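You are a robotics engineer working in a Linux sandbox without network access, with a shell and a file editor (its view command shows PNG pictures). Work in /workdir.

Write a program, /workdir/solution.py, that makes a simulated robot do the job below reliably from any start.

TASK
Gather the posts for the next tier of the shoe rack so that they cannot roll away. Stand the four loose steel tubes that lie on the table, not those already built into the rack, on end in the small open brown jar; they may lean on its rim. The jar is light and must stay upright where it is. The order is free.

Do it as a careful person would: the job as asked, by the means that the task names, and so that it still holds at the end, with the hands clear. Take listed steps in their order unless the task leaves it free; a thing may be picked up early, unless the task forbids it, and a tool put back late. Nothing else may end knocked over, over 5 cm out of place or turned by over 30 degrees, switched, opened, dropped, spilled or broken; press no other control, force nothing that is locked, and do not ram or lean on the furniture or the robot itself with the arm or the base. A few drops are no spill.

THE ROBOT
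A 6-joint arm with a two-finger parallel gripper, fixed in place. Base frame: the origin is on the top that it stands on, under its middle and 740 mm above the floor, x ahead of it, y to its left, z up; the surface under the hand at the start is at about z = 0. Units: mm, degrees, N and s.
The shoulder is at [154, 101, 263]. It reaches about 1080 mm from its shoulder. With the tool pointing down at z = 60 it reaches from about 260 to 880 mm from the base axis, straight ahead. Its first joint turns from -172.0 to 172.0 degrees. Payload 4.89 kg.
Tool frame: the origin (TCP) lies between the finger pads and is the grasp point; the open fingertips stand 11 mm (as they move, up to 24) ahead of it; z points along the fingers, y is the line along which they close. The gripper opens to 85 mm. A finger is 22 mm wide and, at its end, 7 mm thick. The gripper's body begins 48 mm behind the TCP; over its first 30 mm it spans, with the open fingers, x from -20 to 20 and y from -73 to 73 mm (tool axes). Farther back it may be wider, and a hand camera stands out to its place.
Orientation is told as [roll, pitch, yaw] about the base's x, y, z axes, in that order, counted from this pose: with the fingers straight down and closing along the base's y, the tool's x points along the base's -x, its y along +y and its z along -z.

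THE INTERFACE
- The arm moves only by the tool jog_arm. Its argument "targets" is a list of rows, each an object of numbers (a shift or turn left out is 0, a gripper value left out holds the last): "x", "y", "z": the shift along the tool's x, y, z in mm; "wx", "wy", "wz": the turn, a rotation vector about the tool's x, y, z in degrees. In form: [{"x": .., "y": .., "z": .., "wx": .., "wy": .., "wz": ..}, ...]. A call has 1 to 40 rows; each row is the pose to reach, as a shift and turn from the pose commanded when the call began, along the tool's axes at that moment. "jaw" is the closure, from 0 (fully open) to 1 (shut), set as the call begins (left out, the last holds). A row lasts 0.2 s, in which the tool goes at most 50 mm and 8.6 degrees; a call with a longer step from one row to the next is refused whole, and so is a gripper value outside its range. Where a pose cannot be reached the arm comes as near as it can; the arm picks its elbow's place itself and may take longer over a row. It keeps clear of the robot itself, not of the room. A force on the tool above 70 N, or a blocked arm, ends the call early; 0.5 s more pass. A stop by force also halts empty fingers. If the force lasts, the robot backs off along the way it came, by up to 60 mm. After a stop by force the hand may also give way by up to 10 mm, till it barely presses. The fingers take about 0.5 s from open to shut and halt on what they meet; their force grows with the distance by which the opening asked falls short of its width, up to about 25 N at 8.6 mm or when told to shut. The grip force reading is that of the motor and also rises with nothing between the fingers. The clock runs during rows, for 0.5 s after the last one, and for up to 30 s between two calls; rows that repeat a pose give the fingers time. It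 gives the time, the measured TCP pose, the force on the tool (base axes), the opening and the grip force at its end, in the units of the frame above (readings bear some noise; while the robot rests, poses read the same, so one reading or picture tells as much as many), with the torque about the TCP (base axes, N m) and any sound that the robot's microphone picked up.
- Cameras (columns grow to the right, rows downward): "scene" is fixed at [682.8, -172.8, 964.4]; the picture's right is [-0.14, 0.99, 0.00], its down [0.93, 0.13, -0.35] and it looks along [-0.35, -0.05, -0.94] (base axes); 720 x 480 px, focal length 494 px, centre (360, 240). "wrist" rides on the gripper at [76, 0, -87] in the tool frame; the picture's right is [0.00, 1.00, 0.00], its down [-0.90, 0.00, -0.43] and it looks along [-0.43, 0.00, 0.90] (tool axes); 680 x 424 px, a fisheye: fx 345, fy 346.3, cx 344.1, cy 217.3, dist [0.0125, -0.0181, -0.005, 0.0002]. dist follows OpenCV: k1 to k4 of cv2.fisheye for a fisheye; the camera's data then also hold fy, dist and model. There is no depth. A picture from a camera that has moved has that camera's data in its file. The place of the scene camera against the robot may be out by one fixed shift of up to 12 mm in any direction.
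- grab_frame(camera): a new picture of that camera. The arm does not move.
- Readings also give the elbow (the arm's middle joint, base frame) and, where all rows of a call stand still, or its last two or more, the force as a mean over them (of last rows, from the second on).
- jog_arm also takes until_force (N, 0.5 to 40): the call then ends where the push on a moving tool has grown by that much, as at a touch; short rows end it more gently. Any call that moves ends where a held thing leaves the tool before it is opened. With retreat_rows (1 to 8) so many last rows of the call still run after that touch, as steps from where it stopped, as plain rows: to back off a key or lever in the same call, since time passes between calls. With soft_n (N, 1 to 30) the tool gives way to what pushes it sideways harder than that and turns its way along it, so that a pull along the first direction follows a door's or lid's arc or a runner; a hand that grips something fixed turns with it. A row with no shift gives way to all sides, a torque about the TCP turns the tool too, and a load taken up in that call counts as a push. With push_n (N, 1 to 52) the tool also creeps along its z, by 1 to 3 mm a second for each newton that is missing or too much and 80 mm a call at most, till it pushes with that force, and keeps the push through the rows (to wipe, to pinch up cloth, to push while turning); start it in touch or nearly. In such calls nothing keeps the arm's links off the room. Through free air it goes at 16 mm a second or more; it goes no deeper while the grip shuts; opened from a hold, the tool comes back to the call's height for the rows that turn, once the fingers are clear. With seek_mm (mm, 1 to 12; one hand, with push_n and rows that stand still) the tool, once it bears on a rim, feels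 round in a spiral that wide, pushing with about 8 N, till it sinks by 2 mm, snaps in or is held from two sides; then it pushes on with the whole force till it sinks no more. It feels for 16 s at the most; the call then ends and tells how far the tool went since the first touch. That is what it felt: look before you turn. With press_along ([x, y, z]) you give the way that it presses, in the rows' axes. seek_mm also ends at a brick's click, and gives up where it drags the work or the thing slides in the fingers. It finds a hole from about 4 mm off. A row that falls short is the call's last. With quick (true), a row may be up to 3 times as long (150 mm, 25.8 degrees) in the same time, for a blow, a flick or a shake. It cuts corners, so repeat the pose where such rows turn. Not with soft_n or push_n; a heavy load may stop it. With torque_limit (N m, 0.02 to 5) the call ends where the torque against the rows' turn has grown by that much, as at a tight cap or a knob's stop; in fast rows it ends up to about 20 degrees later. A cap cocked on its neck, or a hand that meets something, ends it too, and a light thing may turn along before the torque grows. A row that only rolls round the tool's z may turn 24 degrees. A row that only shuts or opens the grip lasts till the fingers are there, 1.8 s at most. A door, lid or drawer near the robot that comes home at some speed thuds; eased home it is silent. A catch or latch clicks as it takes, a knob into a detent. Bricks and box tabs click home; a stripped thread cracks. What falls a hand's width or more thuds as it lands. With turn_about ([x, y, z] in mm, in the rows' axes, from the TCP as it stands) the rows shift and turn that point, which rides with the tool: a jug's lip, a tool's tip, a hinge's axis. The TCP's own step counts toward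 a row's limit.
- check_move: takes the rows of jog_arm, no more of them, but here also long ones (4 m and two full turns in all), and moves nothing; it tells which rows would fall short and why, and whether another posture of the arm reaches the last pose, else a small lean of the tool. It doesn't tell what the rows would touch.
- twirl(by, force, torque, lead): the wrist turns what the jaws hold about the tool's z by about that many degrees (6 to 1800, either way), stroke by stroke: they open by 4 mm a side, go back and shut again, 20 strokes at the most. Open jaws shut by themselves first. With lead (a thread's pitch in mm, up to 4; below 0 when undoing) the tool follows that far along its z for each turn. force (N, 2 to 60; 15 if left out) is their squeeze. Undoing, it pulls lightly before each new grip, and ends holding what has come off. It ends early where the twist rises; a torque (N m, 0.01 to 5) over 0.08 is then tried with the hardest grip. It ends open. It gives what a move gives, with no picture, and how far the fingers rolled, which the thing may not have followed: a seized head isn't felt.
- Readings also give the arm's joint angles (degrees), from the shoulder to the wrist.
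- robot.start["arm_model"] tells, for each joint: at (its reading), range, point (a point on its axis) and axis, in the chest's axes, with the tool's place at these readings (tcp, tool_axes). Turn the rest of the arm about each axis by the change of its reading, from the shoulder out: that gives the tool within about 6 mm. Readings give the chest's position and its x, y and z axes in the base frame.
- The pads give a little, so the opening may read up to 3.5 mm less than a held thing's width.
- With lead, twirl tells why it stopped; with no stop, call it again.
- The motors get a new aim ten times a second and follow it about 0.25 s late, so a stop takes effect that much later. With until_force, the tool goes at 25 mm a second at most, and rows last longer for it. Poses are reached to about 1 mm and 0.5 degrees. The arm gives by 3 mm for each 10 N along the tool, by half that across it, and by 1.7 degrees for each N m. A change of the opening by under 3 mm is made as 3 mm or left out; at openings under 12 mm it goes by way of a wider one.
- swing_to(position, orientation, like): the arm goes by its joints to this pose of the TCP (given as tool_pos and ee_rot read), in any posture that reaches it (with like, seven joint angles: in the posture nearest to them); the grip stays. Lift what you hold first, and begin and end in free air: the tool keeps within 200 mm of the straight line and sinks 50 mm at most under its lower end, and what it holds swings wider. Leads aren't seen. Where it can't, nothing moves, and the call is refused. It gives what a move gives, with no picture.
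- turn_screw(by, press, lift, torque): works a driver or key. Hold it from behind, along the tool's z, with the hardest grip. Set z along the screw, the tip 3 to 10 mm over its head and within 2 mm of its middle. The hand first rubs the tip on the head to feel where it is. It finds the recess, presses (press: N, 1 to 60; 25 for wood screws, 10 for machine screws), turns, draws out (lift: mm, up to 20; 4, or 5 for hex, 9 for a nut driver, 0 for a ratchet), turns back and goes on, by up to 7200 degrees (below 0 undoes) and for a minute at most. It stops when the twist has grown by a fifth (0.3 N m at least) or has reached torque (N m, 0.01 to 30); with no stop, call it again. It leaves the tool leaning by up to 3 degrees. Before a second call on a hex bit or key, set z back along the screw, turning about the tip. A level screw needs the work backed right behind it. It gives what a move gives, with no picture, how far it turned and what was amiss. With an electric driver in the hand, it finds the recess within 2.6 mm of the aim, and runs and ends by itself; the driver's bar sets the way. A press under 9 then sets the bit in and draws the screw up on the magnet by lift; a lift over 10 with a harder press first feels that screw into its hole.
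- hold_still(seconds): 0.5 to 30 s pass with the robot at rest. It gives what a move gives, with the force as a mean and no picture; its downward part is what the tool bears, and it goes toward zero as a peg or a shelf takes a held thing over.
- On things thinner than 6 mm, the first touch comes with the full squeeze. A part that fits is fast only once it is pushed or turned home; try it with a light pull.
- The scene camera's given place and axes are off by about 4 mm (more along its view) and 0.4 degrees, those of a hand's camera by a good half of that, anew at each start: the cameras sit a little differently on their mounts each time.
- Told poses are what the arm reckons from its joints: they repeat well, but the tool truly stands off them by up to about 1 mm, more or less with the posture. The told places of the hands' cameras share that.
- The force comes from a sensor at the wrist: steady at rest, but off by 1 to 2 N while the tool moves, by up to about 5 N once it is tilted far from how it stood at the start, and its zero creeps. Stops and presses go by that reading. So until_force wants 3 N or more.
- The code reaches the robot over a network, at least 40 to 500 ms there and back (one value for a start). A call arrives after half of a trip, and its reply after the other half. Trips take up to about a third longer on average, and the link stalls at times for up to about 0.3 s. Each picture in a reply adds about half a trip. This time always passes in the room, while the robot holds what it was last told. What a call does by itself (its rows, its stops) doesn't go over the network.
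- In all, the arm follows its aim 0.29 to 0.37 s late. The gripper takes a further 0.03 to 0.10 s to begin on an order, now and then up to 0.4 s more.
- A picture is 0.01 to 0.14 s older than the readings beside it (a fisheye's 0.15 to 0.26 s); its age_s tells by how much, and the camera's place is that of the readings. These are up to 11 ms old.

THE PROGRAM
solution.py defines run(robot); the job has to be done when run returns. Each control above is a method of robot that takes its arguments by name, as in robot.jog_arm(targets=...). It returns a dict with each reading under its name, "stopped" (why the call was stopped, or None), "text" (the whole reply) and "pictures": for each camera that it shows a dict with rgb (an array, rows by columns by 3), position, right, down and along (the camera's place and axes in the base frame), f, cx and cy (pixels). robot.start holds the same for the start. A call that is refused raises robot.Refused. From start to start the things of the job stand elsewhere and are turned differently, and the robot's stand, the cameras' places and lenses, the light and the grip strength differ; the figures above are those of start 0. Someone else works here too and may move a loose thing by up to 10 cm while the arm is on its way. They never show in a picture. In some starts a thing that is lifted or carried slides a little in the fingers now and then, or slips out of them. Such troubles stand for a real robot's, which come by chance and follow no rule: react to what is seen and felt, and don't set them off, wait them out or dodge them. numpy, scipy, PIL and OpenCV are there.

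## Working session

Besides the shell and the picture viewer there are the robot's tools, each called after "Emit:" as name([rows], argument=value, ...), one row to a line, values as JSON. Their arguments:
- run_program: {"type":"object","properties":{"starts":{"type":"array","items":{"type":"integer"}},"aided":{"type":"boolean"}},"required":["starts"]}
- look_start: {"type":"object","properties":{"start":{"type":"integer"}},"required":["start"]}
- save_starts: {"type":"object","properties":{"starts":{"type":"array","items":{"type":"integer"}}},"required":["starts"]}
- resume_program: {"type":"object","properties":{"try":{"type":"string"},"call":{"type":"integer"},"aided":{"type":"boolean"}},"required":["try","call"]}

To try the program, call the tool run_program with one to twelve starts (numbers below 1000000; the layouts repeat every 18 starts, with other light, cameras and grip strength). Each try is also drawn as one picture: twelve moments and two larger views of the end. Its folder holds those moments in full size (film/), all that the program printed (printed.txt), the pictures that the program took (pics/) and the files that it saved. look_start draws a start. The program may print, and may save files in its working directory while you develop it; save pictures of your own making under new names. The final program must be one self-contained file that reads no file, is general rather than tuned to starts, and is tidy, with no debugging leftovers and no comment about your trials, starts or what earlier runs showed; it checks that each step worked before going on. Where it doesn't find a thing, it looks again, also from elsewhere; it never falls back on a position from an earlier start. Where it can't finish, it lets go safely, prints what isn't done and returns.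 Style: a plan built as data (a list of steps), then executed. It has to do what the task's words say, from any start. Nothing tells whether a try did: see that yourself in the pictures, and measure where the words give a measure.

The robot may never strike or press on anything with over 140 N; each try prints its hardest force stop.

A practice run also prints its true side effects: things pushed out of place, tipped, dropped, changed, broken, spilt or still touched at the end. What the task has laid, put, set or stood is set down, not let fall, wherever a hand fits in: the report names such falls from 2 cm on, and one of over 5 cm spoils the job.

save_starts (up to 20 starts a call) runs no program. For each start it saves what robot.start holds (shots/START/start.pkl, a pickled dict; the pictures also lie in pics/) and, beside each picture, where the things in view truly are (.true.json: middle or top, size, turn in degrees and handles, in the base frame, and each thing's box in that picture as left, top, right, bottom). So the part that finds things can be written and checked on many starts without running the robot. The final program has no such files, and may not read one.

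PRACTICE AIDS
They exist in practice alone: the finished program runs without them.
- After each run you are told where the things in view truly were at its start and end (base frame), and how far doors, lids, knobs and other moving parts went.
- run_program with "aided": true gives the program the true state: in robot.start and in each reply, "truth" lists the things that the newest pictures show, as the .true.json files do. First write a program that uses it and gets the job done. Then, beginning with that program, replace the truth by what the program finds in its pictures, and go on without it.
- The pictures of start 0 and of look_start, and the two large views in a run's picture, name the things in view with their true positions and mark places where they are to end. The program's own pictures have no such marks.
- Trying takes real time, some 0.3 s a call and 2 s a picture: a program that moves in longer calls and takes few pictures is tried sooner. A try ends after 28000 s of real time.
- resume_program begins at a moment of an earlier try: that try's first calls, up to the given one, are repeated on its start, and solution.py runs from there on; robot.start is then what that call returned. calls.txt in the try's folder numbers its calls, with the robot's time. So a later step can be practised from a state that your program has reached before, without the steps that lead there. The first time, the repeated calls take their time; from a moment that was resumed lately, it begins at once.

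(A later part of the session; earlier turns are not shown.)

```bash
cd /workdir/dev; cat p2.py
```

```text
# ---------------------------------------------------------------- the arm's shape

ARM_AXIS = np.array([60.0, 0.0, 263.0])
UPPER_ARM, FOREARM, WRIST_SIDE, WRIST_AHEAD, HAND = 425.0, 392.0, 134.0, 100.0, 242.0
JOINT_LOW, JOINT_HIGH = np.array([[-165, -90, 10, -60, 25, -172], [165, 105, 158, 265, 155, 172]])
PLINTH, POST, POST_RADIUS = np.array([[-130.0, -212.0, 0.0], [165.0, 135.0, 100.0]]), np.array([-80.0, -165.0, 0.0]), 42.0
CAMERA_PLACE, CAMERA_TILT = np.array([76.0, 0.0, -86.0]), 25.5


def joints_for(position, axes):
    """The joint angles for poses, with the elbow up; NaN where they are out of reach."""
    wrist = position - HAND * axes[..., 2] - ARM_AXIS
    with np.errstate(invalid="ignore"):
        pan = np.degrees(np.arctan2(wrist[..., 1], wrist[..., 0]) - np.arcsin(WRIST_SIDE / norm(level(wrist))))
        axes = turn(Z, -pan) @ axes
        side = np.degrees(np.arccos(axes[..., 1, 2]))
        pitch = np.degrees(np.arctan2(-axes[..., 0, 2], -axes[..., 2, 2]))
        rolled = FINGERS_DOWN @ turn(X, side - 90) @ turn(Y, -pitch) @ axes
        roll = np.degrees(np.arctan2(rolled[..., 1, 0], rolled[..., 0, 0]))
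        span = apply(turn(Z, -pan), wrist) - WRIST_AHEAD * turn(Y, pitch)[..., 0]
        ahead, up = span[..., 0], span[..., 2]
        bend = np.arccos((ahead ** 2 + up ** 2 - UPPER_ARM ** 2 - FOREARM ** 2) / (2 * UPPER_ARM * FOREARM))
    lift = np.degrees(np.arctan2(ahead, up) - np.arctan2(FOREARM * np.sin(bend), UPPER_ARM + FOREARM * np.cos(bend)))
    bend = np.degrees(bend)
    return np.stack([pan, lift, bend, lift + bend - pitch, side, roll], axis=-1)


def links(joints):
    """The elbow, the forearm's end, the wrist, the way across the arm's plane and the tool axes."""
    pan, lift, bend, nod, side, roll = np.moveaxis(joints, -1, 0)
    plane = turn(Z, pan)
    elbow = ARM_AXIS + UPPER_ARM * (plane @ turn(Y, lift))[..., 2]
    end = elbow + FOREARM * (plane @ turn(Y, lift + bend))[..., 2]
    pitched = plane @ turn(Y, lift + bend - nod)
    wrist = end + WRIST_SIDE * plane[..., 1] + WRIST_AHEAD * pitched[..., 0]
    return elbow, end, wrist, plane[..., 1], pitched @ turn(X, 90 - side) @ FINGERS_DOWN @ turn(Z, roll)


def hand_balls(opening, grip=None):
    """Balls (x, y, z, radius) that fill the hand and the tube in its grip, in tool axes."""
    half, tip = opening / 2, np.interp(opening, [10, 30, 60, FULL_OPENING], [SHUT_TIP, 23.3, 19, OPEN_TIP])
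    side = [(x, half + 3.7, tip - back, 3.7) for x in (-7.5, 0, 7.5) for back in (3.5, 10, 17, 24)]
    side += [(x, y, z, 16) for x in (-7, 7) for y, z in np.linspace((half + 13, tip - 51), (56, -68), 3)]
    side += [(0, half + 5, tip - 36, 12), (0, 36, -82, 25), (-40, 12, -97, 18), (-40, 12, -112, 18)]
    balls = side + [(x, -y, z, radius) for x, y, z, radius in side]
    balls += [(0, 0, -70, 24), (83, 0, -101, 22), (55, 0, -105, 20)] + [(0, 0, z, 39) for z in (-120, -155, -190)]
    if grip:
        balls += [(*grip.at(along), 7) for along in np.linspace(grip.reach - TUBE_LENGTH + 5, grip.reach - 5, 12)]
    return np.array(balls, float)


def placed(pose, balls):
    """The middles of the balls in the room, for each pose."""
    position, axes = pose
    return position[..., None, :] + balls[:, :3] @ np.swapaxes(axes, -1, -2)


class Grip(namedtuple("Grip", "pinch lean swerve reach")):
    """A tube in the fingers: where it is pinched (tool axes), its angles from the tool's x towards z
    and towards y, and its length from the pinch to its foot."""

    @classmethod
    def planned(cls, lean, stub):
        """The grip that fingers get whose lower corner is just off the table."""
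        corner = np.array([-PAD_HALF_WIDTH, 0.0, SHUT_TIP])
        return cls(corner - (TUBE_RADIUS - TABLE_GAP) * turn(Y, -lean)[:, 2], lean, 0.0, TUBE_LENGTH - stub)

    @property
    def axes(self):
        """Footward, sideways and away from the hand, as columns in tool axes."""
        return turn(Y, -self.lean) @ turn(Z, self.swerve)

    @property
    def foot(self):
        return self.at(self.reach)

    def at(self, along):
        return self.pinch + np.asarray(along)[..., None] * self.axes[..., 0]

    def pose(self, foot, footward, facing):
        """The pose that puts the tube's foot there, the hand coming at the tube along `facing`."""
        footward, facing = np.broadcast_arrays(footward, facing)
        across = unit(np.cross(facing, footward))
        axes = np.stack([footward, across, np.cross(footward, across)], axis=-1) @ self.axes.T
        return foot - apply(axes, self.foot), axes


def viewing_pose(eye, target, upward):
    """The pose that puts the wrist camera at `eye` and aims it at the target, `upward` being the picture's top."""
    along, upward = np.broadcast_arrays(unit(target - eye), upward)
    right = unit(np.cross(along, upward))
    axes = np.stack([np.cross(right, along), right, along], axis=-1) @ turn(Y, CAMERA_TILT)
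    return eye - apply(axes, CAMERA_PLACE), axes


def straight(start, goal, step):
    """Poses along a straight line, without its start."""
    spin = Rotation.from_matrix(start[1].T @ goal[1]).as_rotvec()
    count = int(max(norm(goal[0] - start[0]) / step, np.degrees(norm(spin)) / min(step / 3, 7))) + 1
    shares = np.linspace(0, 1, count + 1)[1:, None]
    return start[0] + shares * (goal[0] - start[0]), start[1] @ Rotation.from_rotvec(shares * spin).as_matrix()


def swing(start, goal, step):
    """Poses along an even turn of all joints, without its start; None if an end is out of reach."""
    first, last = joints_for(*start), joints_for(*goal)
    if np.isnan(first + last).any():
        return None
    *_, wrist, _, axes = links(np.linspace(first, last, 200))
    positions = wrist + HAND * axes[..., 2]
    turns = np.degrees(Rotation.from_matrix(axes[:-1].transpose(0, 2, 1) @ axes[1:]).magnitude())
    rows = np.cumsum(np.maximum(norm(np.diff(positions, axis=0)) / step, turns / (step / 6)))
    shares = np.interp(np.linspace(0, rows[-1], int(rows[-1]) + 2)[1:], np.append(0, rows), np.linspace(0, 1, 200))
    *_, wrist, _, axes = links(first + shares[:, None] * (last - first))
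    return wrist + HAND * axes[..., 2], axes


def chain(*paths):
    return tuple(np.concatenate(parts) for parts in zip(*paths))


def shifted(pose, shift):
    return pose[0] + shift, pose[1]


# ---------------------------------------------------------------- planning

BARRED = 200.0  # the cost from which a pose is not to be taken


class Room:
    """What the arm has to keep off: the table, itself and its stand, the jar with its tubes and whatever hides the table."""

    CORNER, CELL = np.array([-500.0, -1000.0, 10.0]), np.array([10.0, 10.0, 20.0])
    SHAPE = (165, 201, 19)

    def __init__(self):
        self.jar, self.standing, self.lying = None, [], []
        self.distance = None  # from each cell to the nearest that may be filled
        self.failed = []  # poses in which a step has failed

    def carve(self, pictures):
        """Space counts as free where a picture shows the bare table behind it."""
        cells = self.CORNER + self.CELL * np.moveaxis(np.indices(self.SHAPE), 0, -1)
        filled = cells[..., 2] < TALLEST
        if self.jar is not None:
            filled &= norm(level(cells - self.jar)) > 48
        for tube in self.lying:
            filled[..., 0] &= segment_distance(cells[..., 0, :], *tube.ends(inset=15)) > 25
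        for picture in pictures:
            filled[filled] = picture.sample(picture.bare, cells[filled]) < 0.9
        self.distance = ndimage.distance_transform_edt(~np.logical_and.accumulate(filled, axis=2), self.CELL)

    def jar_gap(self, centres, radii):
        """The least gap between these balls and the jar or a tube in it."""
        if self.jar is None:
            return np.full(centres.shape[:-2], np.inf)
        centres = centres - self.jar
        gaps = np.hypot(np.maximum(norm(level(centres)) - JAR_RADIUS, 0), np.maximum(centres[..., 2] - JAR_RIM, 0))
        for tube in self.standing:
            gaps = np.minimum(gaps, segment_distance(centres, *tube) - TUBE_RADIUS)
        return (gaps - radii).min(axis=-1)

    def cost(self, pose, balls, margin=12.0):
        """How ill these poses suit. Space that may be filled weighs the more the lower it lies."""
        joints = joints_for(*pose)
        reachable = np.all((joints > JOINT_LOW) & (joints < JOINT_HIGH), axis=-1)
        elbow, end, wrist, across, _ = (part[..., None, :] for part in links(np.nan_to_num(joints)))
        hand, radii, side = placed(pose, balls), balls[:, 3], WRIST_SIDE * across
        limbs = [(level(ARM_AXIS), ARM_AXIS, 90), (ARM_AXIS + side, elbow + side, 68), (elbow, end, 52)]
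        own = np.min([segment_distance(hand, start, stop) - width - radii for start, stop, width in limbs], axis=(0, -1))
        arm = np.concatenate([wrist, end + side, elbow + side, *np.linspace(end, elbow, 6)], axis=-2)
        centres, radii = np.concatenate([hand, arm], axis=-2), np.append(radii, [62] * arm.shape[-2])
        stand = np.minimum(norm(centres - np.clip(centres, *PLINTH)) - 10, norm(level(centres) - POST) - POST_RADIUS)
        bottoms = centres[..., 2] - radii
        barred = ~reachable | (np.minimum(own, (stand - radii).min(axis=-1)) < 5) | (bottoms.min(axis=-1) < -4)
        cells = np.moveaxis((centres - self.CORNER) / self.CELL, -1, 0)
        overlap = np.maximum(radii + 15 - ndimage.map_coordinates(self.distance, cells, order=1, mode="nearest"), 0)
        overlap = np.minimum(overlap ** 2 / 10, 2 * overlap) * np.minimum(radii / 15, 1) ** 2
        unsure = np.sum(overlap * np.exp(-np.maximum(bottoms, 0) / 55), axis=-1)
        near_jar = 20 * np.maximum(margin - self.jar_gap(centres, radii), 0)
        tried = sum(20 * np.exp(-norm(hand - placed(failed, balls)).mean(axis=-1) / 40) for failed in self.failed)
        return BARRED * (5 * barred + 0.5 * np.tanh(2 * unsure / BARRED)) + near_jar + tried

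    def neighbour_cost(self, pose, balls, tube):
        """How far the hand, pinching this tube, would come in the way of the other lying ones."""
        gaps = [np.min(segment_distance(placed(pose, balls), *other.ends()) - balls[:, 3]) - TUBE_RADIUS
                for other in self.lying if other is not tube]
        return min(sum(6 * max(2 - gap, 0) for gap in gaps), 0.45 * BARRED)

    def within_shove(self, path, balls):
        """Whether the path leads through space into which the jar and its tubes could be moved."""
        if self.jar is None:
            return False
        centres, top = placed(path, balls) - self.jar, TUBE_LENGTH + JAR_FLOOR if self.standing else JAR_RIM
        return np.any((norm(level(centres)) - balls[:, 3] < SHOVE + JAR_RADIUS) & (centres[..., 2] - balls[:, 3] < top + 5))

    def route(self, start, goal, balls, step):
        """Up, across and down again, no higher than needed."""
        options = []
        for height in range(100, 521, 35):
            first, last = (shifted(pose, max(height - pose[0][2], 0) * Z) for pose in (start, goal))
            across = swing(first, last, step)
            if across:
                path = chain(straight(start, first, step), across, straight(last, goal, step))
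                worst = self.cost(path, balls, margin=-10).max()
                cost = self.cost(across, balls, margin=30).max() + 2 * self.within_shove(across, balls) + height / 2000
                options.append((cost + worst * (worst > BARRED), path))
        if not options:
            raise OutOfReach("the arm finds no way there")
        return min(options, key=lambda option: option[0])[1]


class Pick(namedtuple("Pick", "cost grip pose hover")):
    """A way to pinch a lying tube, with the pose for the last look before it."""

    def following(self, before, after):
        """The same pinch on a tube that turns out to lie a little differently."""
        spin = turn(Z, np.degrees(np.arcsin(np.cross(before.direction, after.direction)[2])))
        return self._replace(pose=(after.centre + spin @ (self.pose[0] - before.centre), spin @ self.pose[1]))


def plan_pick(room, tube):
    """The best way to pinch a lying tube: which end, how far from it, and the hand's lean."""
    options, balls = [], hand_balls(PICK_OPENING)
    for rank, (lean, stub) in enumerate(GRIPS):
        grip = Grip.planned(lean, stub)
        for footward in (tube.direction, -tube.direction):
            pinch = level(tube.centre) + TUBE_RADIUS * Z + (stub - TUBE_LENGTH / 2) * footward
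            for skew in (0, 5, -5, 10, -10):
                along = turn(Z, skew) @ footward
                pose = grip.pose(pinch + grip.reach * along, along, -Z)
                hover = shifted(pose, HOVER * Z - 30 * along)
                descent = straight(shifted(pose, HOVER * Z), pose, HOVER / 2.5)
                cost = max(room.cost(descent, balls).max(), room.cost(hover, hand_balls(FULL_OPENING)))
                cost += room.neighbour_cost(pose, balls, tube)
                options.append(Pick(cost + 1.5 * rank + (skew != 0) * BARRED / 2 + abs(skew), grip, pose, hover))
    return min(options, key=lambda option: option.cost)


class Line(namedtuple("Line", "foot rim")):
    """Lines into the jar, by where they meet its floor and its mouth (from the middle of its base)."""

    def at(self, height):
        return self.foot + (self.rim - self.foot) * (height - JAR_FLOOR) / (JAR_RIM - JAR_FLOOR)

    def towards(self, other, share):
        return Line(self.foot + share * (other.foot - self.foot), self.rim + share * (other.rim - self.rim))

    def pick(self, index):
        return Line(self.foot[index], self.rim[index])

    def pose(self, jar, grip, facing, height):
        return grip.pose(jar + self.at(height), unit(self.foot - self.rim), facing)

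    def gap(self, standing):
        """The room that a tube on each line has to the jar's wall and to the standing tubes."""
        neck = np.maximum(norm(level(self.rim)), norm(level(self.at(JAR_NECK))))
        gaps = np.minimum(NECK_RADIUS - neck, FLOOR_RADIUS - norm(level(self.foot))) - TUBE_RADIUS
        for foot, top in standing:
            apart = segment_distance(np.zeros(3), self.at(foot[2]) - foot, self.at(top[2]) - top + 1e-6)
            gaps = np.minimum(gaps, apart * unit(top - foot)[2] - 2 * TUBE_RADIUS)
        return gaps


def gauge_pose(room, grip, entry, facing):
    """The pose in front of the jar from which the camera sees the tube's foot against it."""
    position, axes = grip.pose(room.jar + 18 * Z, unit(entry.foot - entry.rim), facing)
    sight = apply(axes, grip.foot - CAMERA_PLACE)
    return position + sight * (GAUGE_HEIGHT - 18) / sight[..., 2:], axes


def waiting_pose(room, grip, entry, facing):
    """The pose further off in which the tube is clear of standing ones even if the jar has been moved."""
    return grip.pose(room.jar - 135 * facing + CLEAR_HEIGHT * Z, unit(entry.foot - entry.rim), facing)


def facing_costs(room, grip, entry, facings):
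    """How ill each way of facing the jar suits the arm, from gauging a tube to setting it down."""
    poses = [gauge_pose(room, grip, entry, facings), waiting_pose(room, grip, entry, facings)]
    poses += [entry.pose(room.jar, grip, facings, height) for height in (CLEAR_HEIGHT, JAR_RIM, JAR_FLOOR)]
    poses.append(shifted(poses[-1], -RETREAT * poses[-1][1][..., 2]))
    costs = [room.cost(pose, hand_balls(RELEASE_OPENING), margin=-10) for pose in poses]
    twist = np.abs(np.nan_to_num(joints_for(*poses[-2]))[:, 4:] - [90, 0])
    return np.max(costs, axis=0) + twist @ [0.02, 0.002]


def plan_insertion(room, grip):
    """(entry, rest, facing): the freest line into the jar, the line beside the other tubes on which
    this one is left, all leaning the same way, and the way that the hand faces meanwhile."""
    facings = heading(np.arange(0, 360, 10.0))
    if room.standing:
        lean = unit(level(sum(top - foot for foot, top in room.standing)))
    else:
        costs = facing_costs(room, grip, Line(JAR_FLOOR * Z, JAR_RIM * Z), facings)
        lean = facings[np.argmin(ndimage.gaussian_filter1d(np.minimum(costs, BARRED), 3.5, mode="wrap"))]
    rims, feet = disc(NECK_RADIUS - TUBE_RADIUS, 1.0), disc(FLOOR_RADIUS - TUBE_RADIUS, 1.5)
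    lines = Line(*np.broadcast_arrays(feet + JAR_FLOOR * Z, rims[:, None] + JAR_RIM * Z))
    gaps = lines.gap(room.standing)
    askew = norm(level(lines.rim - lines.foot) - REST_SLANT * lean)
    best = np.unravel_index(np.argmax(gaps - 0.1 * askew), gaps.shape)
    entry, snug = lines.pick(best), min(REST_GAP, gaps[best])
    passing = np.min([entry.towards(lines, share).gap(room.standing) for share in (0.3, 0.55, 0.8)], axis=0)
    costs = np.where((gaps >= snug) & (passing >= snug - 0.7), 0.6 * askew - lines.rim @ lean, np.inf)
    rows = np.argsort(costs.min(axis=1))[:80]
    chosen = rows[:, None], costs[rows].argmin(axis=1)[:, None]
    rests = lines.pick(chosen)
    stages = [(rests, RELEASE_OPENING), (entry.towards(rests, 0.5), 10), (entry, 10)]
    crowding = 0
    for line, opening in stages:
        balls = hand_balls(opening)
        centres = placed(line.pose(room.jar, grip, facings, JAR_FLOOR), balls)
        crowding = np.maximum(crowding, FINGER_GAP - room.jar_gap(centres, balls[:, 3]))
    costs = costs[chosen] + 3 * crowding + facing_costs(room, grip, entry, facings) - 2 * facings @ lean
    row, column = np.unravel_index(np.argmin(costs), costs.shape)
    if costs[row, column] > BARRED:
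        raise Setback("the hand has no room over the jar")
    return entry, rests.pick((row, 0)), facings[column]
```

```bash
cd /workdir/dev; cat p2b.py p3.py
```

```text
def measure_grip(picture, pose, grip):
    """The grip as the picture shows it, by the tube's foot against the jar and its stub against the room;
    None if the foot does not show."""
    position, axes = pose

    def tone(image, grips, along, places):
        """The image at places (footward, sideways, away from the hand) about a point of each tube."""
        points = grips.at(along)[..., None, :] + places @ np.swapaxes(grips.axes, -1, -2)
        return picture.sample(image, position + points @ axes.T, np.nan)

    def end_step(image, grips, along, depth):
        arc = TUBE_RADIUS * heading(np.linspace(-45, 45, 7)) @ np.array([-Z, Y, X])
        return np.nan_to_num(tone(image, grips, along, arc - depth * X) - tone(image, grips, along, arc + depth * X))

    for _ in range(2):
        grips = grip._replace(swerve=np.arange(-4, 4.01, 0.05))
        flank = -np.arange(5, 25.0, 2)[:, None] * X
        flanks = sum(sign * tone(picture.unlike_jar, grips, grip.reach, flank + side * (TUBE_RADIUS - sign * 0.8) * Y)
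                     for side in (1, -1) for sign in (1, -1))
        grip = grip._replace(swerve=grips.swerve[np.argmax(np.nan_to_num(flanks).mean(axis=-1))])
        leans, slides = np.meshgrid(grip.lean + np.arange(-15, 15.1, 0.15), np.arange(-15, 25.1, 0.5))
        grips = grip._replace(lean=leans, reach=grip.reach + slides)
        foot = end_step(picture.unlike_jar, grips, grips.reach, 1.2).mean(axis=-1)
        stub = np.clip(end_step(np.log(picture.light + 0.1), grips, grips.reach - TUBE_LENGTH, 0.7), 0, 0.3).mean(axis=-1)
        best = np.unravel_index(np.argmax(foot / (foot.max() + 1e-6) + 2 * stub - np.abs(slides) / 60), foot.shape)
        grip = grip._replace(lean=leans[best], reach=grips.reach[best])
    return grip if foot[best] > 0.12 else None


def find_standing(pictures, jar):
    """The tubes that stand in the jar: their tops show as black discs, and their sides lead to their feet."""
    ticks = np.arange(-80, 80.1, 1.0)
    places = np.stack(np.meshgrid(ticks, ticks, np.arange(140, 170.1, 1.5), indexing="ij"), axis=-1)
    spots = []
    for picture in pictures:
        size = TUBE_RADIUS * picture.data["f"] / norm(picture.position - jar - TUBE_LENGTH * Z)
        dark = np.clip(1 - picture.light / 0.4, 0, 1)
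        spots.append(cv2.GaussianBlur(dark, (0, 0), 0.35 * size) - 0.8 * cv2.GaussianBlur(dark, (0, 0), 0.9 * size))

    def spot(points):
        return np.mean([picture.sample(image, jar + points) for picture, image in zip(pictures, spots)], axis=0)

    scores, tops = spot(places), []
    while scores.max() > 0.28 and len(tops) < TUBES:
        near = places[np.unravel_index(np.argmax(scores), scores.shape)] + (np.indices((9, 9, 9)).reshape(3, -1).T - 4) / 4
        tops.append(near[np.argmax(spot(near))] + 1.2 * Z)
        scores[norm(level(places - tops[-1])) < 1.7 * TUBE_RADIUS] = 0
    feet = disc(FLOOR_RADIUS - TUBE_RADIUS + 2, 0.7) + JAR_FLOOR * Z
    sides = [side_scores(pictures, jar, feet, top) for top in tops]
    tubes = [Standing(feet[np.argmax(score)], top) for score, top in zip(sides, tops)]
    for index in 2 * list(range(len(tubes))):
        lines = Line(feet, feet + (tops[index] - feet) * (JAR_RIM - JAR_FLOOR) / (tops[index][2] - JAR_FLOOR))
        clash = np.maximum(-1.5 - lines.gap(tubes[:index] + tubes[index + 1:]), 0)
        tubes[index] = Standing(feet[np.argmax(sides[index] - 0.03 * clash)], tops[index])
    return tubes


def side_scores(pictures, jar, feet, top):
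    """How well the pictures show the two sides of a tube from this top towards each of these feet."""
    downward = unit(feet - top)[:, None]
    points = jar + top + np.arange(10, 80.0, 5)[:, None] * downward
    scores = []
    for picture in pictures:
        side = unit(np.cross(downward, points - picture.position))
        light = np.log(picture.light + 0.1)
        for way in (side, -side):
            outer, inner = (picture.sample(light, points + (TUBE_RADIUS + depth) * way) for depth in (0.6, -0.6))
            scores.append(np.tanh(np.abs(outer - inner) / 0.2).mean(axis=1))
    rims = top + (feet - top) * (top[2] - JAR_RIM) / (top[2] - JAR_FLOOR)
    outside = np.maximum(norm(level(rims)) - (NECK_RADIUS - TUBE_RADIUS + 1.5), 0)
    return np.mean(scores, axis=0) - 0.05 * outside - 0.002 * (norm(feet - top) - TUBE_LENGTH) ** 2


# ---------------------------------------------------------------- acting

class Arm:
    """The robot's controls in terms of poses."""

    def __init__(self, robot):
        self.robot, self.camera_shift = robot, np.zeros(3)
        self.read(robot.start)

    def read(self, reply):
        self.reply, self.opening = reply, reply["opening"]
        axes = Rotation.from_euler("xyz", reply["ee_rot"], degrees=True).as_matrix() @ FINGERS_DOWN
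        self.pose = np.array(reply["tool_pos"], float), axes

    def jog(self, positions, axes, **options):
        position, own = self.pose
        spins = Rotation.from_matrix(own.T @ axes).as_rotvec(degrees=True)
        rows = np.hstack([(positions - position) @ own, spins]).tolist()
        try:
            self.read(self.robot.jog_arm(targets=[dict(zip(("x", "y", "z", "wx", "wy", "wz"), row)) for row in rows],
                                         **options))
        except self.robot.Refused as refusal:
            raise Setback(f"a move was refused: {refusal}") from refusal

    def follow(self, path, touch=None):
        """Go along a path and settle. With `touch` (N), tell whether a touch ended it."""
        path = chain(path, *[(path[0][-1:], path[1][-1:])] * 2)
        for first in range(0, len(path[0]), 22):
            positions, axes = (part[first:first + 22] for part in path)
            self.jog(positions, axes, **({"until_force": touch} if touch else {}))
            stopped = self.reply["stopped"]
            if touch and stopped and "as much as was asked" in stopped:
                return True
            if stopped:
                raise Setback(f"a move was stopped: {stopped}")
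            if norm(self.pose[0] - positions[-1]) > 12:
                raise OutOfReach("a move fell short")
        return False

    def move(self, pose, step, touch=None):
        return self.follow(straight(self.pose, pose, step), touch)

    def shift(self, shift, step, touch=None):
        return self.move(shifted(self.pose, shift), step, touch)

    def open_to(self, opening):
        if abs(opening - self.opening) > 2:
            self.read(self.robot.jog_arm(targets=[{}] * 5, jaw=1 - opening / FULL_OPENING))

    def rest(self, seconds):
        self.read(self.robot.hold_still(seconds=seconds))

    def look(self, camera="wrist"):
        data = self.robot.grab_frame(camera=camera)["pictures"][camera]
        return Picture(data, self.camera_shift * (camera == "wrist"))


class Job:
    """The steps of the job; each checks its effect and raises Setback if that is missing."""

    def __init__(self, robot):
        self.arm, self.room = Arm(robot), Room()
        self.home = self.arm.pose
        self.room.carve([Picture(robot.start["pictures"]["wrist"])])
        self.pictures, self.visited, self.middle = [], [], None  # of the latest survey
        self.lookalikes = None  # what resembles a lying tube but is none
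        self.tube = self.pick = self.grip = None
        self.entry = self.rest = self.facing = None

    def travel(self, goal):
        balls = hand_balls(self.arm.opening, self.grip)
        self.arm.follow(self.room.route(self.arm.pose, goal, balls, 26 if self.grip else 42))

    def view(self, eye, target):
        """A picture from about that place, or from higher up if the arm has no room; None if it is out of reach."""
        rises = np.arange(0, 161, 40.0)[:, None]
        poses = viewing_pose(eye + rises[..., None] * Z, target, heading(np.arange(0, 360, 15.0)))
        effort = np.nan_to_num(np.abs(joints_for(*poses) - joints_for(*self.arm.pose))).sum(axis=-1)
        costs = self.room.cost(poses, hand_balls(self.arm.opening), margin=25) + rises / 200 + effort / 1000
        best = np.unravel_index(np.argmin(costs), costs.shape)
        if costs[best] > BARRED:
            return None
        try:
            self.travel((poses[0][best], poses[1][best]))
        except OutOfReach:
            self.room.failed.append(self.arm.pose)
            return None
        return self.arm.look()

    def visit(self, places, enough=lambda: False):
        """Add pictures from over those places that have none yet, until there are enough."""
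        for place in map(level, places):
            if enough():
                return
            if all(norm(place - other) > 110 for other in self.visited):
                self.visited.append(place)
                picture = self.view(place + SURVEY_HEIGHT * Z, 0.7 * place + 0.3 * self.middle)
                self.pictures += [picture] if picture else []

    def outskirts(self):
        """Places all over the arm's reach, from the middle of the work outwards."""
        places = [place for place in disc(900, 180) if norm(place) > 250 and norm(place - self.middle) < 700]
        return sorted(places, key=lambda place: norm(place - self.middle))

    def survey(self):
        """Picture the table from above, wherever a first look suggests things, and find the jar."""
        arm, room = self.arm, self.room
        arm.open_to(FULL_OPENING)
        first = [arm.look("scene"), arm.look()]
        places = [room.jar] + [picture.jar for picture in first] + [tube.centre for tube in room.lying]
        places += [tube.centre for picture in first for tube in picture.lying if tube.score > 0.8]
        places = [level(place) for place in places if place is not None] or [level(self.home[0])]
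        centre = np.median(places, axis=0)
        places = [place for place in places if norm(place - centre) < 500] or [centre]
        self.pictures, self.visited, self.middle = [], [], (np.min(places, axis=0) + np.max(places, axis=0)) / 2
        self.visit(places + list(self.middle + 230 * heading(np.arange(0, 360, 60.0))))
        if not self.pictures:
            raise Setback("the camera finds no place over the table")
        arm.camera_shift = arm.camera_shift + camera_error(self.pictures + [arm.look()], arm.pose)
        self.pictures = [Picture(picture.data, arm.camera_shift) for picture in self.pictures]
        self.visit(self.outskirts(), enough=lambda: agreed_jar(self.pictures) is not None)
        jar = agreed_jar(self.pictures)
        if jar is None:
            raise Hopeless("no upright brown jar is to be seen")
        room.jar = jar
        room.carve(self.pictures)

    def count(self):
        """Look into the jar from above and see how its tubes stand."""
        self.arm.open_to(FULL_OPENING)
        jar = self.room.jar
        eyes = jar + INSPECTION_HEIGHT * Z + np.vstack([85 * heading(np.arange(0, 360, 72.0)), np.zeros(3)])
        pictures = [picture for picture in (self.view(eye, jar + 120 * Z) for eye in eyes) if picture]
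        if len(pictures) < 3:
            raise Setback("the camera has no room over the jar")
        self.room.jar = self.find_jar_again(pictures, 12.0)
        self.room.standing = find_standing(pictures, self.room.jar)

    def search(self):
        """Find the tubes that are not yet in the jar, further out if need be, and map what stands about them."""
        wanted = TUBES - len(self.room.standing)

        def loose():
            tubes = agreed_lying(self.pictures)
            if self.lookalikes is None:
                return [tube for tube in tubes if tube.score > 0.8][:wanted]
            return [tube for tube in tubes if not any(tube.matches(other, 15) for other in self.lookalikes)][:wanted]

        self.visit(self.outskirts(), enough=lambda: len(loose()) == wanted)
        self.room.lying = loose()
        if self.lookalikes is None:
            self.lookalikes = [tube for picture in self.pictures for tube in picture.lying if tube.score <= 0.8
                               and not any(tube.matches(other, 20) for other in self.room.lying)]
        if wanted and not self.room.lying:
            raise Hopeless("no more loose tubes are to be seen on the table")
        self.room.carve(self.pictures)

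    def approach(self):
        """Hover over the next tube, the nearest to the jar of those that are easy to get at, and find it exactly."""
        room = self.room
        picks = [(tube, plan_pick(room, tube)) for tube in room.lying]
        self.tube, pick = min(picks, key=lambda pair: pair[1].cost // (BARRED / 2) + norm(pair[0].centre - room.jar) / 1000)
        if pick.cost > BARRED:
            raise Setback("the hand has no room at any tube")
        self.travel(pick.hover)
        found = fit_lying(self.arm.look(), self.tube.centre, self.tube.direction)
        if found is None or not found.matches(self.tube, 12):
            raise Setback("the tube does not lie where it was seen")
        self.pick = pick.following(self.tube, found)

    def grasp(self):
        """Feel for the table on both sides of the tube, pinch it and lift it."""
        arm, pose = self.arm, self.pick.pose
        arm.open_to(PICK_OPENING)
        arm.move(shifted(pose, 70 * Z), 20)
        if arm.move(shifted(pose, 7 * Z), 4, touch=5):
            raise Setback("the fingers met something over the table")
        arm.move(shifted(pose, -5 * Z), 0.8, touch=3)
        arm.shift((TABLE_GAP + 0.5) * Z, 1)
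        arm.open_to(0)
        if not self.pinching():
            raise Setback("the fingers did not close on a tube")
        self.pick, self.grip = self.pick._replace(pose=arm.pose), self.pick.grip
        arm.shift(40 * Z, 8)
        self.check_held()

    def pinching(self):
        return abs(self.arm.opening - 2 * TUBE_RADIUS) < 4

    def check_held(self):
        if not self.pinching():
            raise Setback("the tube has slipped out of the fingers")

    def find_jar_again(self, pictures, radius):
        """The jar's place within that radius of where it was last seen."""
        jar, shown = fit_jar(pictures, self.room.jar, radius)
        if shown < JAR_SHOWN:
            raise Setback("the jar does not stand where it was seen")
        return jar

    def carry(self):
        """Turn the tube upright on the way to the jar, and follow the jar if it has been moved."""
        room = self.room
        for _ in range(3):
            self.entry, self.rest, self.facing = plan_insertion(room, self.grip)
            self.travel(waiting_pose(room, self.grip, self.entry, self.facing))
            self.check_held()
            jar = self.find_jar_again([self.arm.look()], SHOVE + 10)
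            if norm(jar - room.jar) < 8:
                return
            room.jar = jar
            if room.standing:
                break
        raise Setback("the jar has been moved")

    def gauge(self):
        """Measure in one picture how the tube sits in the fingers and where the jar is."""
        arm, room = self.arm, self.room
        for _ in range(4):
            arm.move(gauge_pose(room, self.grip, self.entry, self.facing), 15)
            self.check_held()
            picture = arm.look()
            room.jar = self.find_jar_again([picture], 8.0)
            grip = measure_grip(picture, arm.pose, self.grip)
            if grip is None:
                raise Setback("the tube does not sit in the fingers as it should")
            before, self.grip = self.grip, grip
            if norm(grip.foot - before.foot) < 6:
                return
        raise Setback("the tube keeps shifting in the fingers")

    def on_line(self, line, height):
        return line.pose(self.room.jar, self.grip, self.facing, height)

    def raise_foot(self, height, way):
        """Move the held tube along that way until its foot is no lower than the height."""
        position, axes = self.arm.pose
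        missing = height - (position + axes @ self.grip.foot)[2]
        if missing > 1:
            self.arm.shift(missing * way / way[2], 12)

    def insert(self):
        """Lower the tube to the jar's floor and bring it up to the rim or to the other tubes."""
        arm = self.arm
        clear = CLEAR_HEIGHT if self.room.standing else GAUGE_HEIGHT
        self.raise_foot(clear, Z)
        arm.move(self.on_line(self.entry, clear), 15)
        if arm.move(self.on_line(self.entry, JAR_FLOOR + 16), 2.5, touch=4):
            raise Setback("the tube met something on its way in")
        arm.move(self.on_line(self.rest, JAR_FLOOR + 8), 1.5, touch=4)
        if not arm.move(self.on_line(self.rest, JAR_FLOOR - 14), 0.8, touch=3):
            raise Setback("the tube did not reach the jar's floor")
        self.check_held()
        self.find_jar_again([arm.look()], 8.0)

    def release(self):
        """Let go, and draw the fingers back from the tubes."""
        arm, room, foot = self.arm, self.room, self.rest.foot
        arm.open_to(RELEASE_OPENING)
        self.grip = None
        room.lying = [tube for tube in room.lying if tube is not self.tube]
        room.standing.append(Standing(foot, foot + TUBE_LENGTH * unit(self.rest.rim - foot)))
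        self.draw_back()

    def draw_back(self):
        self.arm.shift(-RETREAT * self.arm.pose[1][:, 2], 5)
        self.arm.shift(60 * Z, 20)

    def inspect(self):
        """See that the jar stands and holds the tube that was left in it."""
        expected = len(self.room.standing)
        self.count()
        if len(self.room.standing) != expected:
            raise Setback(f"the jar shows {len(self.room.standing)} tubes instead of {expected}")

    def withdraw(self):
        """Take the hand clear, and see that nothing is left to do."""
        self.travel(self.home)
        if len(self.room.standing) < TUBES:
            raise Setback("a tube is still missing")

    def recover(self):
        """Lay a tube that is still held back where it lay, let go and take the hand up."""
        arm, room = self.arm, self.room
        arm.rest(1.0)
        room.failed.append(arm.pose)
        if self.grip and self.pinching():
            topward = -arm.pose[1] @ self.grip.axes[:, 0]
            if topward[2] > 0.9:
                self.raise_foot(CLEAR_HEIGHT, topward)
            self.travel(shifted(self.pick.pose, 50 * Z))
            arm.move(shifted(self.pick.pose, 8 * Z), 3, touch=5)
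            arm.move(shifted(self.pick.pose, -3 * Z), 0.8, touch=3)
        self.grip = None
        position = arm.pose[0]
        if room.jar is not None and norm(level(position - room.jar)) < 70 and JAR_RIM < position[2] < 200:
            arm.open_to(max(arm.opening, RELEASE_OPENING))
            self.draw_back()
        elif position[2] < 150:
            arm.open_to(min(max(arm.opening + 4, PICK_OPENING), FULL_OPENING))
            arm.shift((150 - position[2]) * Z, 12)


TAKING_STOCK = [Job.survey, Job.count, Job.search]
FOR_EACH_TUBE = [Job.approach, Job.grasp, Job.carry, Job.gauge, Job.insert, Job.release, Job.inspect]


def make_plan(tubes):
    return FOR_EACH_TUBE * tubes + [Job.withdraw]


def execute(job, plan):
    for step in plan:
        step(job)


def run(robot):
    job = Job(robot)
    for attempt in range(ATTEMPTS + 1):
        try:
            if attempt:
                job.recover()
            if attempt == ATTEMPTS:
                break
            execute(job, TAKING_STOCK)
            execute(job, make_plan(len(job.room.lying)))
            print(f"Done: {TUBES} tubes stand in the jar.")
            return
        except Setback as setback:
            print(f"Setback: {setback}.")
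        except Hopeless as reason:
            print(f"Giving up: {reason}.")
            break
    print(f"Not done: {TUBES - len(job.room.standing)} of {TUBES} tubes are not known to stand in the jar.")
```

```bash
cd /workdir/dev; cat log.py; echo ------; cat inj.py; echo ------; cat inj2.py; echo ------; cat off.py; echo -----; cat t19.py; echo -----; cat t28.py; ls /workdir /workdir/* | head -80
```

```text
# ---- dev logging
import pickle
np.set_printoptions(precision=1, suppress=True, legacy='1.25')
LOG=[]; J=[None]; STEP=['']; MSG=['']
_look=Arm.look
def look(self,camera='wrist'):
    r=self.robot.grab_frame(camera=camera); p=Picture(r['pictures'][camera],self.camera_shift*(camera=='wrist')); j=J[0]
    T=[t for t in r.get('truth',[]) if 'loose' in t['name'] or 'jar' in t['name']]
    LOG.append(dict(step=STEP[0],n=len(j.room.standing),camera=camera,time=self.reply['time'],pose=self.pose,opening=self.opening,truth=T,shift=self.camera_shift,grip=j.grip and tuple(j.grip),jar=j.room.jar,standing=[tuple(s) for s in j.room.standing],lying=[tuple(s) for s in j.room.lying]))
    return p
Arm.look=look
HOOK=[lambda job,name:None]
def execute(job,plan):
    J[0]=job
    for step in plan:
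        STEP[0]=name=step.__name__; g=job.grip; j0=job.room.jar
        try:
            HOOK[0](job,name); step(job)
        except Exception:
            print(MSG[0],'X',name,'t=%.0f'%job.arm.reply['time'],end=' '); MSG[0]=''; pickle.dump(LOG,open('log.pkl','wb')); raise
        p,R=job.arm.pose
        if name=='search': print(f'{len(job.pictures)}p st{len(job.room.standing)}',' '.join('%d,%d'%tuple(t.centre[:2])+('' if t.score>.8 else '?') for t in job.room.lying))
        if name=='grasp': MSG[0]=f'c{job.pick.cost:.0f} g{job.grip.lean:.0f}/{job.grip.reach:.0f}'
        if name=='gauge': MSG[0]+=f' >{job.grip.lean:.0f}/{job.grip.reach:.0f} gap{job.entry.gap(job.room.standing):.1f}'
        if name=='insert': MSG[0]+=f' z{(p+R@job.grip.foot)[2]:.1f}'; job.j1=job.room.jar
        if name=='inspect': print(MSG[0],f'j{norm(job.room.jar-job.j1):.0f}',[int(np.degrees(np.arccos(unit(t-f)[2]))) for f,t in job.room.standing]); MSG[0]=''
    pickle.dump(LOG,open('log.pkl','wb'))
------


# ---- dev fault injection
RNG=[None]; DONE=set(); CUT=[None]
_follow=Arm.follow
def follow(self,path,touch=None):
    if CUT[0] is not None:
        k=max(1,int(CUT[0]*len(path[0]))); CUT[0]=None
        _follow(self,(path[0][:k],path[1][:k]),touch); print('DROP at',self.pose[0],'foot',self.pose[0]+self.pose[1]@J[0].grip.foot)
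        self.open_to(25); self.open_to(0); raise Setback('injected drop')
    return _follow(self,path,touch)
Arm.follow=follow
def hook(job,name):
    if RNG[0] is None: RNG[0]=np.random.default_rng(int(abs(job.arm.robot.start['pictures']['scene']['position'][0])*1000))
    r=RNG[0]; key=(len(job.room.standing),name)
    if key in DONE: return
    DONE.add(key); f=FAULTS.get(key)
    if f=='jar': d=r.uniform(30,100)*heading(r.uniform(0,360)); job.room.jar=job.room.jar+d; print('JAR belief',d)
    if f=='drop': CUT[0]=r.uniform(.1,1)
    if f=='miss':
        p,R=job.pick.pose; d=r.choice([-1,1])*r.uniform(10,35)*R[:,1]; job.pick=job.pick._replace(pose=(p+d,R)); print('MISS',d)
    if f=='slide':
        p,R=job.pick.pose; d=r.uniform(-18,8); job.pick=job.pick._replace(pose=(p+d*unit(level(R[:,2])),R)); print('SLIDE %.0f'%d)
    if f=='pivot':
        d=r.choice([-1,1])*r.uniform(2,6); job.grip=job.grip._replace(lean=job.grip.lean+d); print('PIVOT %.0f'%d)
HOOK[0]=hook
FAULTS={(0,'carry'):'jar',(1,'grasp'):'miss',(2,'carry'):'drop',(3,'grasp'):'slide'}
------


# ---- dev fault injection
RNG=[None]; DONE=[]; CUT=[None]
_follow=Arm.follow
def follow(self,path,touch=None):
    if CUT[0] is not None:
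        k=max(1,int(CUT[0]*len(path[0]))); CUT[0]=None
        _follow(self,(path[0][:k],path[1][:k]),touch); print('DROP',(self.pose[0]+self.pose[1]@J[0].grip.at(40.)).astype(int),end=' ')
        self.open_to(25); self.open_to(0); raise Setback('injected drop')
    return _follow(self,path,touch)
Arm.follow=follow
def hook(job,name):
    if RNG[0] is None: RNG[0]=np.random.default_rng(int(abs(job.arm.robot.start['pictures']['scene']['position'][0])*1000))
    r=RNG[0]; key=(len(job.room.standing),name)
    if DONE.count(key)>=2: return
    DONE.append(key); f=FAULTS.get(key)
    if f=='jar': d=r.uniform(30,100)*heading(r.uniform(0,360)); job.room.jar=job.room.jar+d; print('JAR belief',d)
    if f=='drop': CUT[0]=r.uniform(.1,1)
    if f=='miss':
        p,R=job.pick.pose; d=r.choice([-1,1])*r.uniform(10,35)*R[:,1]; job.pick=job.pick._replace(pose=(p+d,R)); print('MISS',d)
    if f=='slide':
        p,R=job.pick.pose; d=r.uniform(-18,8); job.pick=job.pick._replace(pose=(p+d*unit(level(R[:,2])),R)); print('SLIDE %.0f'%d)
    if f=='pivot':
        d=r.choice([-1,1])*r.uniform(2,6); job.grip=job.grip._replace(lean=job.grip.lean+d); print('PIVOT %.0f'%d)
HOOK[0]=hook
FAULTS={(k,'carry'):'drop' for k in range(4)}
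ATTEMPTS=14
------
import sys,json,pickle,time,glob,os; sys.path.insert(0,'/workdir/dev'); from lib import *; from mont import mont
np.set_printoptions(precision=1,suppress=True,legacy='1.25')
def loadpic(f):
    c={k:(np.array(v) if isinstance(v,list) else v) for k,v in json.load(open(f[:-4]+'.json')).items()}; c['rgb']=cv2.imread(f)[:,:,::-1].copy(); return c
def load(run):
    d=f'/workdir/runs/{run}'; L=pickle.load(open(d+'/log.pkl','rb')); F=sorted(glob.glob(d+'/pics/*.png'),key=lambda f:int(os.path.basename(f).split('_')[0]))[2:]
    assert len(F)==len(L),(len(F),len(L))
    for e,f in zip(L,F): e['file']=f
    return L
def pic(e,shift=np.zeros(3)): return Picture(loadpic(e['file']),shift)
def truejar(e):
    J=[t for t in e['truth'] if 'jar' in t['name']]; return level(np.array(J[0]['centre'])) if J else None
def bgr(p): return np.ascontiguousarray(p.data['rgb'][:,:,::-1])
def heightmap(room):
    h=(room.distance==0).sum(2)*20; im=cv2.applyColorMap((h/280*255).astype(np.uint8),cv2.COLORMAP_TURBO); im[h==0]=255; return im
RUNS=['009_start0','009_start9']+[os.path.basename(d) for d in sorted(glob.glob('/workdir/runs/010_*'))]
def calib(L):
    S=[e for e in L if e['step']=='survey']; PS=[pic(e) for e in S]; return camera_error(PS,S[-1]['pose'])
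def G(t): return Grip(*t) if len(t)==4 else Grip(t[0],t[1],0.,t[2])
-----
from off import *
for run in RUNS:
    L=load(run); sh=calib(L); S=[e for e in L if e['step']=='survey']; PS=[pic(e,sh) for e in S]; t0=time.time()
    C=np.array([t['centre'] for e in S for t in e['truth'] if 'loose' in t['name']]); J=[truejar(e) for e in S if truejar(e) is not None][0]
    j=agreed_jar(PS); line=f'{run} jar{(j-J)[:2]} {sum(p.jar is not None for p in PS)}/{len(PS)}'
    for t in agreed_lying(PS):
        d=norm(C-t.centre).min(); line+=f" [{t.score:.2f} e{d:.0f}]" if d<15 else f" FALSE[{t.score:.2f} {t.centre[:2].round()}]"
    I=[e for e in L if e['step']=='inspect' and e['n']==3]; line+=f" full:{[None if (x:=pic(e,sh).jar) is None else int(norm(x-truejar(e))) for e in I]}"
    print(line,f'{time.time()-t0:.0f}s')
-----
from off import *
from multiprocessing import Pool
def surveys(L):
    out=[]; 
    for i,e in enumerate(L):
        if e['camera']=='scene': out.append([]); skip=True; continue
        if e['step'] in('survey','search'):
            if skip: skip=False; continue
            out[-1].append((i,e))
    return [s for s in out if len(s)>2]
def work(run):
    cv2.setNumThreads(1)
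    L=load(run); first=None; R=[]
    for s in surveys(L):
        nxt=next((e for e in L[s[-1][0]:] if e['step']=='approach'),None)
        if nxt is None: continue
        E=[e for k,(i,e) in enumerate(s) if k==0 or norm(e['pose'][0]-s[k-1][1]['pose'][0])>5]
        PS=[pic(e,nxt['shift']) for e in E]; first=first or PS; old=[Lying(*t) for t in nxt['lying']]
        T=agreed_lying(PS)
        for t in T: R.append((run[4:],round(nxt['time']),t.centre[:2].round().astype(int).tolist(),sum(any(t.matches(o) for o in p.lying) for p in PS),len(PS),round(t.score,2),round(support(PS,t),2),round(support(first,t),2),any(t.matches(o) for o in old)))
        for o in old:
            if not any(t.matches(o) for t in T): R.append((run[4:],round(nxt['time']),o.centre[:2].round().astype(int).tolist(),0,len(PS),round(o.score,2),round(support(PS,o),2),round(support(first,o),2),'LOST'))
    return R
if __name__=='__main__':
    runs=[os.path.basename(d) for d in sorted(glob.glob('/workdir/runs/015_*'))]
    R=sum(Pool(2).map(work,runs),[]); pickle.dump(R,open('/tmp/r.pkl','wb'))
    good=[r for r in R if r[8] is True and r[5]>.95 and r[6]>.9 and r[3]>2]
    print(len(good),'plain; min votes',min(r[3] for r in good), 'first support of moved:',sorted(r[7] for r in good if r[7]<.9)[-8:])
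    for r in R:
        if r not in good: print(*r)
/workdir/solution.py

/workdir:
dev
pics
runs
shots
solution.py
start0

/workdir/dev:
aid1.py
base.py
build.sh
camtruth.pkl
e1.py
e2.py
e3.py
e4.py
inj.py
inj2.py
lib.py
log.py
mont.py
off.py
p1.py
p1_old.py
p2.py
p2b.py
p3.py
t1.py
t10.py
t11.py
t12.py
t13.py
t14.py
t15.py
t16.py
t17.py
t18.py
t19.py
t2.py
t20.py
t21.py
t22.py
t23.py
t24.py
t25.py
t26.py
t27.py
t28.py
t3.py
t4.py
t5.py
t6.py
t7.py
t8.py
t9.py
t_col.py
t_prof.py

/workdir/pics:
a.png
jars.png
m_scene0.png
m_scene1.png
m_scene2.png
m_wrist0.png
m_wrist1.png
m_wrist2.png

/workdir/runs:
002_start0
003_start1
004_start10
005_start0
005_start10
005_start12
005_start13
005_start15
```

View /workdir/start0/pics/000_scene.png

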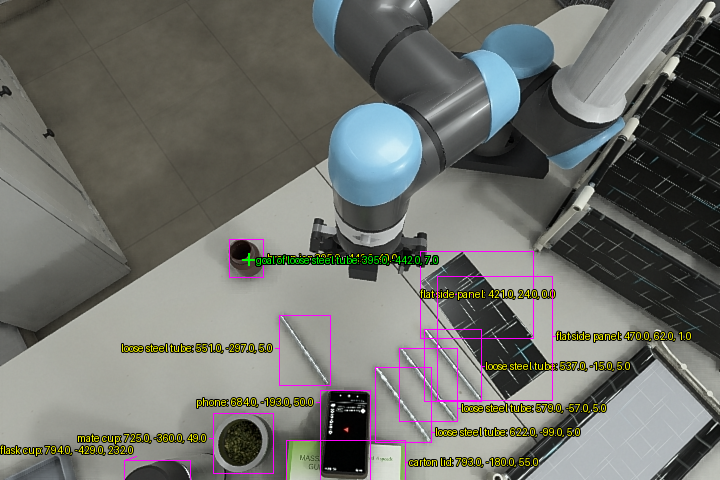

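```bash
cd /workdir/runs; ls; ls 015_start137; cat 015_start137/printed.txt; cat 015_start130/printed.txt; nproc; cat /workdir/dev/mont.py
```

```text
002_start0
003_start1
004_start10
005_start0
005_start10
005_start12
005_start13
005_start15
005_start2
005_start4
005_start7
007_start0
007_start3
007_start5
008_start5
009_start0
009_start5
009_start9
010_start11
010_start12
010_start14
010_start17
010_start23
010_start27
010_start6
010_start8
011_start108
011_start109
011_start110
011_start111
012_start109
013_start112
013_start113
013_start114
013_start115
013_start116
013_start117
013_start118
013_start119
013_start120
013_start121
013_start122
013_start123
014_start124
014_start125
014_start126
014_start127
014_start128
014_start129
015_start130
015_start131
015_start132
015_start133
015_start135
015_start137
calls.txt
film
film.png
log.pkl
pics
printed.txt
solution.py
10p st0 389,318 510,318 450,318 599,129
DROP [471 201 174] c31 g45/118 X carry t=110 Setback: injected drop.
8p st0 451,317 511,317 391,317 484,130
DROP [486 128 247] c3 g35/116 X carry t=222 Setback: injected drop.
8p st0 391,318 451,318 511,318 499,90
c4 g35/116 >35/116 gap14.0 X insert t=370 Setback: a move fell short.
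8p st0 451,318 390,318 510,318 498,91
c5 g35/116 >34/116 gap14.0 z4.4 j1 [11]
DROP [508 305 363] c14 g45/131 X carry t=620 Setback: injected drop.
8p st1 387,318 447,319 508,298
DROP [510 301 373] c2 g45/118 X carry t=735 Setback: injected drop.
 X count t=791 Setback: the camera has no room over the jar.
 X survey t=805 Setback: the camera finds no place over the table.
 X survey t=819 Setback: the camera finds no place over the table.
 X survey t=833 Setback: the camera finds no place over the table.
 X survey t=846 Setback: the camera finds no place over the table.
 X survey t=861 Setback: the camera finds no place over the table.
 X survey t=875 Setback: the camera finds no place over the table.
 X survey t=889 Setback: the camera finds no place over the table.
 X survey t=903 Setback: the camera finds no place over the table.
Not done: 3 of 4 tubes are not known to stand in the jar.
9p st0 552,-295 621,-99 579,-55 536,-14
DROP [ 456 -377  238] c4 g35/116 X carry t=92 Setback: injected drop.
8p st0 578,-56 621,-99 536,-13 381,-448
DROP [ 365 -353  492] c0 g45/118 X carry t=205 Setback: injected drop.
6p st0 578,-55 535,-13 620,-97 360,-464
c100 g45/118 >45/122 gap14.0 z2.4 j2 [10]
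DROP [ 436 -244  176] c3 g45/131 X carry t=388 Setback: injected drop.
6p st1 536,-13 578,-55 387,-314
DROP [ 361 -286  279] c1 g45/118 X carry t=490 Setback: injected drop.
8p st1 269,-335 577,-56 536,-14
c0 g45/118 >45/120 gap5.1 z3.3 j1 [10, 24]
DROP [ 586 -145  430] c0 g45/118 X carry t=704 Setback: injected drop.
 X count t=755 Setback: the camera has no room over the jar.
6p st2 471,-204 535,-14
DROP [ 469 -212  359] c2 g35/116 X carry t=843 Setback: injected drop.
7p st2 454,-219 537,-13
c4 g35/116 >35/116 gap3.8 z3.1 j1 [12, 24, 9]
DROP [ 530 -308  158] c96 g45/118 X carry t=1053 Setback: injected drop.
7p st3 471,-318
DROP [ 469 -383  387] c7 g35/116 X carry t=1169 Setback: injected drop.
8p st3 445,-527
c24 g45/131 >45/132 gap-0.3 z3.7 j1 [11, 8, 7, 24]
Done: 4 tubes stand in the jar.
2
import sys,cv2,numpy as np
def mont(ims,cols,out='/workdir/pics/a.png',scale=1):
    h=max(i.shape[0] for i in ims); w=max(i.shape[1] for i in ims)
    ims=[np.pad(i,((0,h-i.shape[0]),(0,w-i.shape[1]),(0,0))) for i in ims]
    while len(ims)%cols: ims.append(np.zeros_like(ims[0]))
    M=np.vstack([np.hstack(ims[i:i+cols]) for i in range(0,len(ims),cols)])
    cv2.imwrite(out,cv2.resize(M,None,fx=scale,fy=scale,interpolation=cv2.INTER_AREA if scale<1 else cv2.INTER_CUBIC))
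if __name__=='__main__': mont([cv2.imread(f) for f in sys.argv[2:]],int(sys.argv[1]))
```

```bash
cd /workdir/runs; head -c 1500 015_start137/calls.txt; echo; echo ...; awk 'length>0' 015_start137/calls.txt | cut -c1-200 | grep -n -i -E "short|refus|stopp" | head -20; wc -l 015_start137/calls.txt
```

```text
1 0.3 s grab_frame
2 0.7 s grab_frame
3 8.4 s jog_arm
4 8.7 s grab_frame
5 11.4 s jog_arm
6 11.6 s grab_frame
7 15.8 s jog_arm
8 16.1 s grab_frame
9 19.9 s jog_arm
10 20.1 s grab_frame
11 25.4 s jog_arm
12 25.6 s grab_frame
13 30.2 s jog_arm
14 30.4 s grab_frame
15 34.2 s jog_arm
16 34.4 s grab_frame
17 37.4 s jog_arm
18 37.6 s grab_frame
19 42.1 s jog_arm
20 42.3 s grab_frame
21 45.3 s jog_arm
22 45.5 s grab_frame
23 45.8 s grab_frame
24 50.1 s jog_arm
25 50.3 s grab_frame
26 53.9 s jog_arm
27 54.1 s grab_frame
28 56.7 s jog_arm
29 56.9 s grab_frame
30 59.8 s jog_arm
31 60.1 s grab_frame
32 62.7 s jog_arm
33 63.0 s grab_frame
34 65.6 s jog_arm
35 65.8 s grab_frame
36 80.8 s jog_arm
37 81.0 s grab_frame
38 83.3 s jog_arm
39 85.2 s jog_arm
40 89.6 s jog_arm
41 92.7 s jog_arm
42 94.4 s jog_arm
43 96.5 s jog_arm
44 98.9 s jog_arm
45 104.4 s jog_arm
46 106.0 s jog_arm
47 108.0 s jog_arm
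48 110.0 s jog_arm
49 111.7 s hold_still
50 114.2 s jog_arm
51 114.5 s grab_frame
52 114.8 s grab_frame
53 121.8 s jog_arm
54 122.8 s jog_arm
55 123.0 s grab_frame
56 128.4 s jog_arm
57 133.0 s jog_arm
58 133.2 s grab_frame
59 135.6 s jog_arm
60 135.8 s grab_frame
61 138.8 s jog_arm
62 139.0 s grab_frame
63 142.0 s jog_arm
64 142.2 s grab_frame
65 145.7 s jog_arm
66 146.0 s grab_frame
67 149.2 s jog_arm
68 149.4 s grab_frame
69 152.3 s jog_arm
70 152.6 s grab_frame
71 152.9 s grab_frame
72 158.1 s jog_arm
73 158.3 s grab_frame
74 162.9 s jog_arm
75 163.1 s grab_frame
76 167.1 s jog_arm
77 167.3 s 
...
413 015_start137/calls.txt
```

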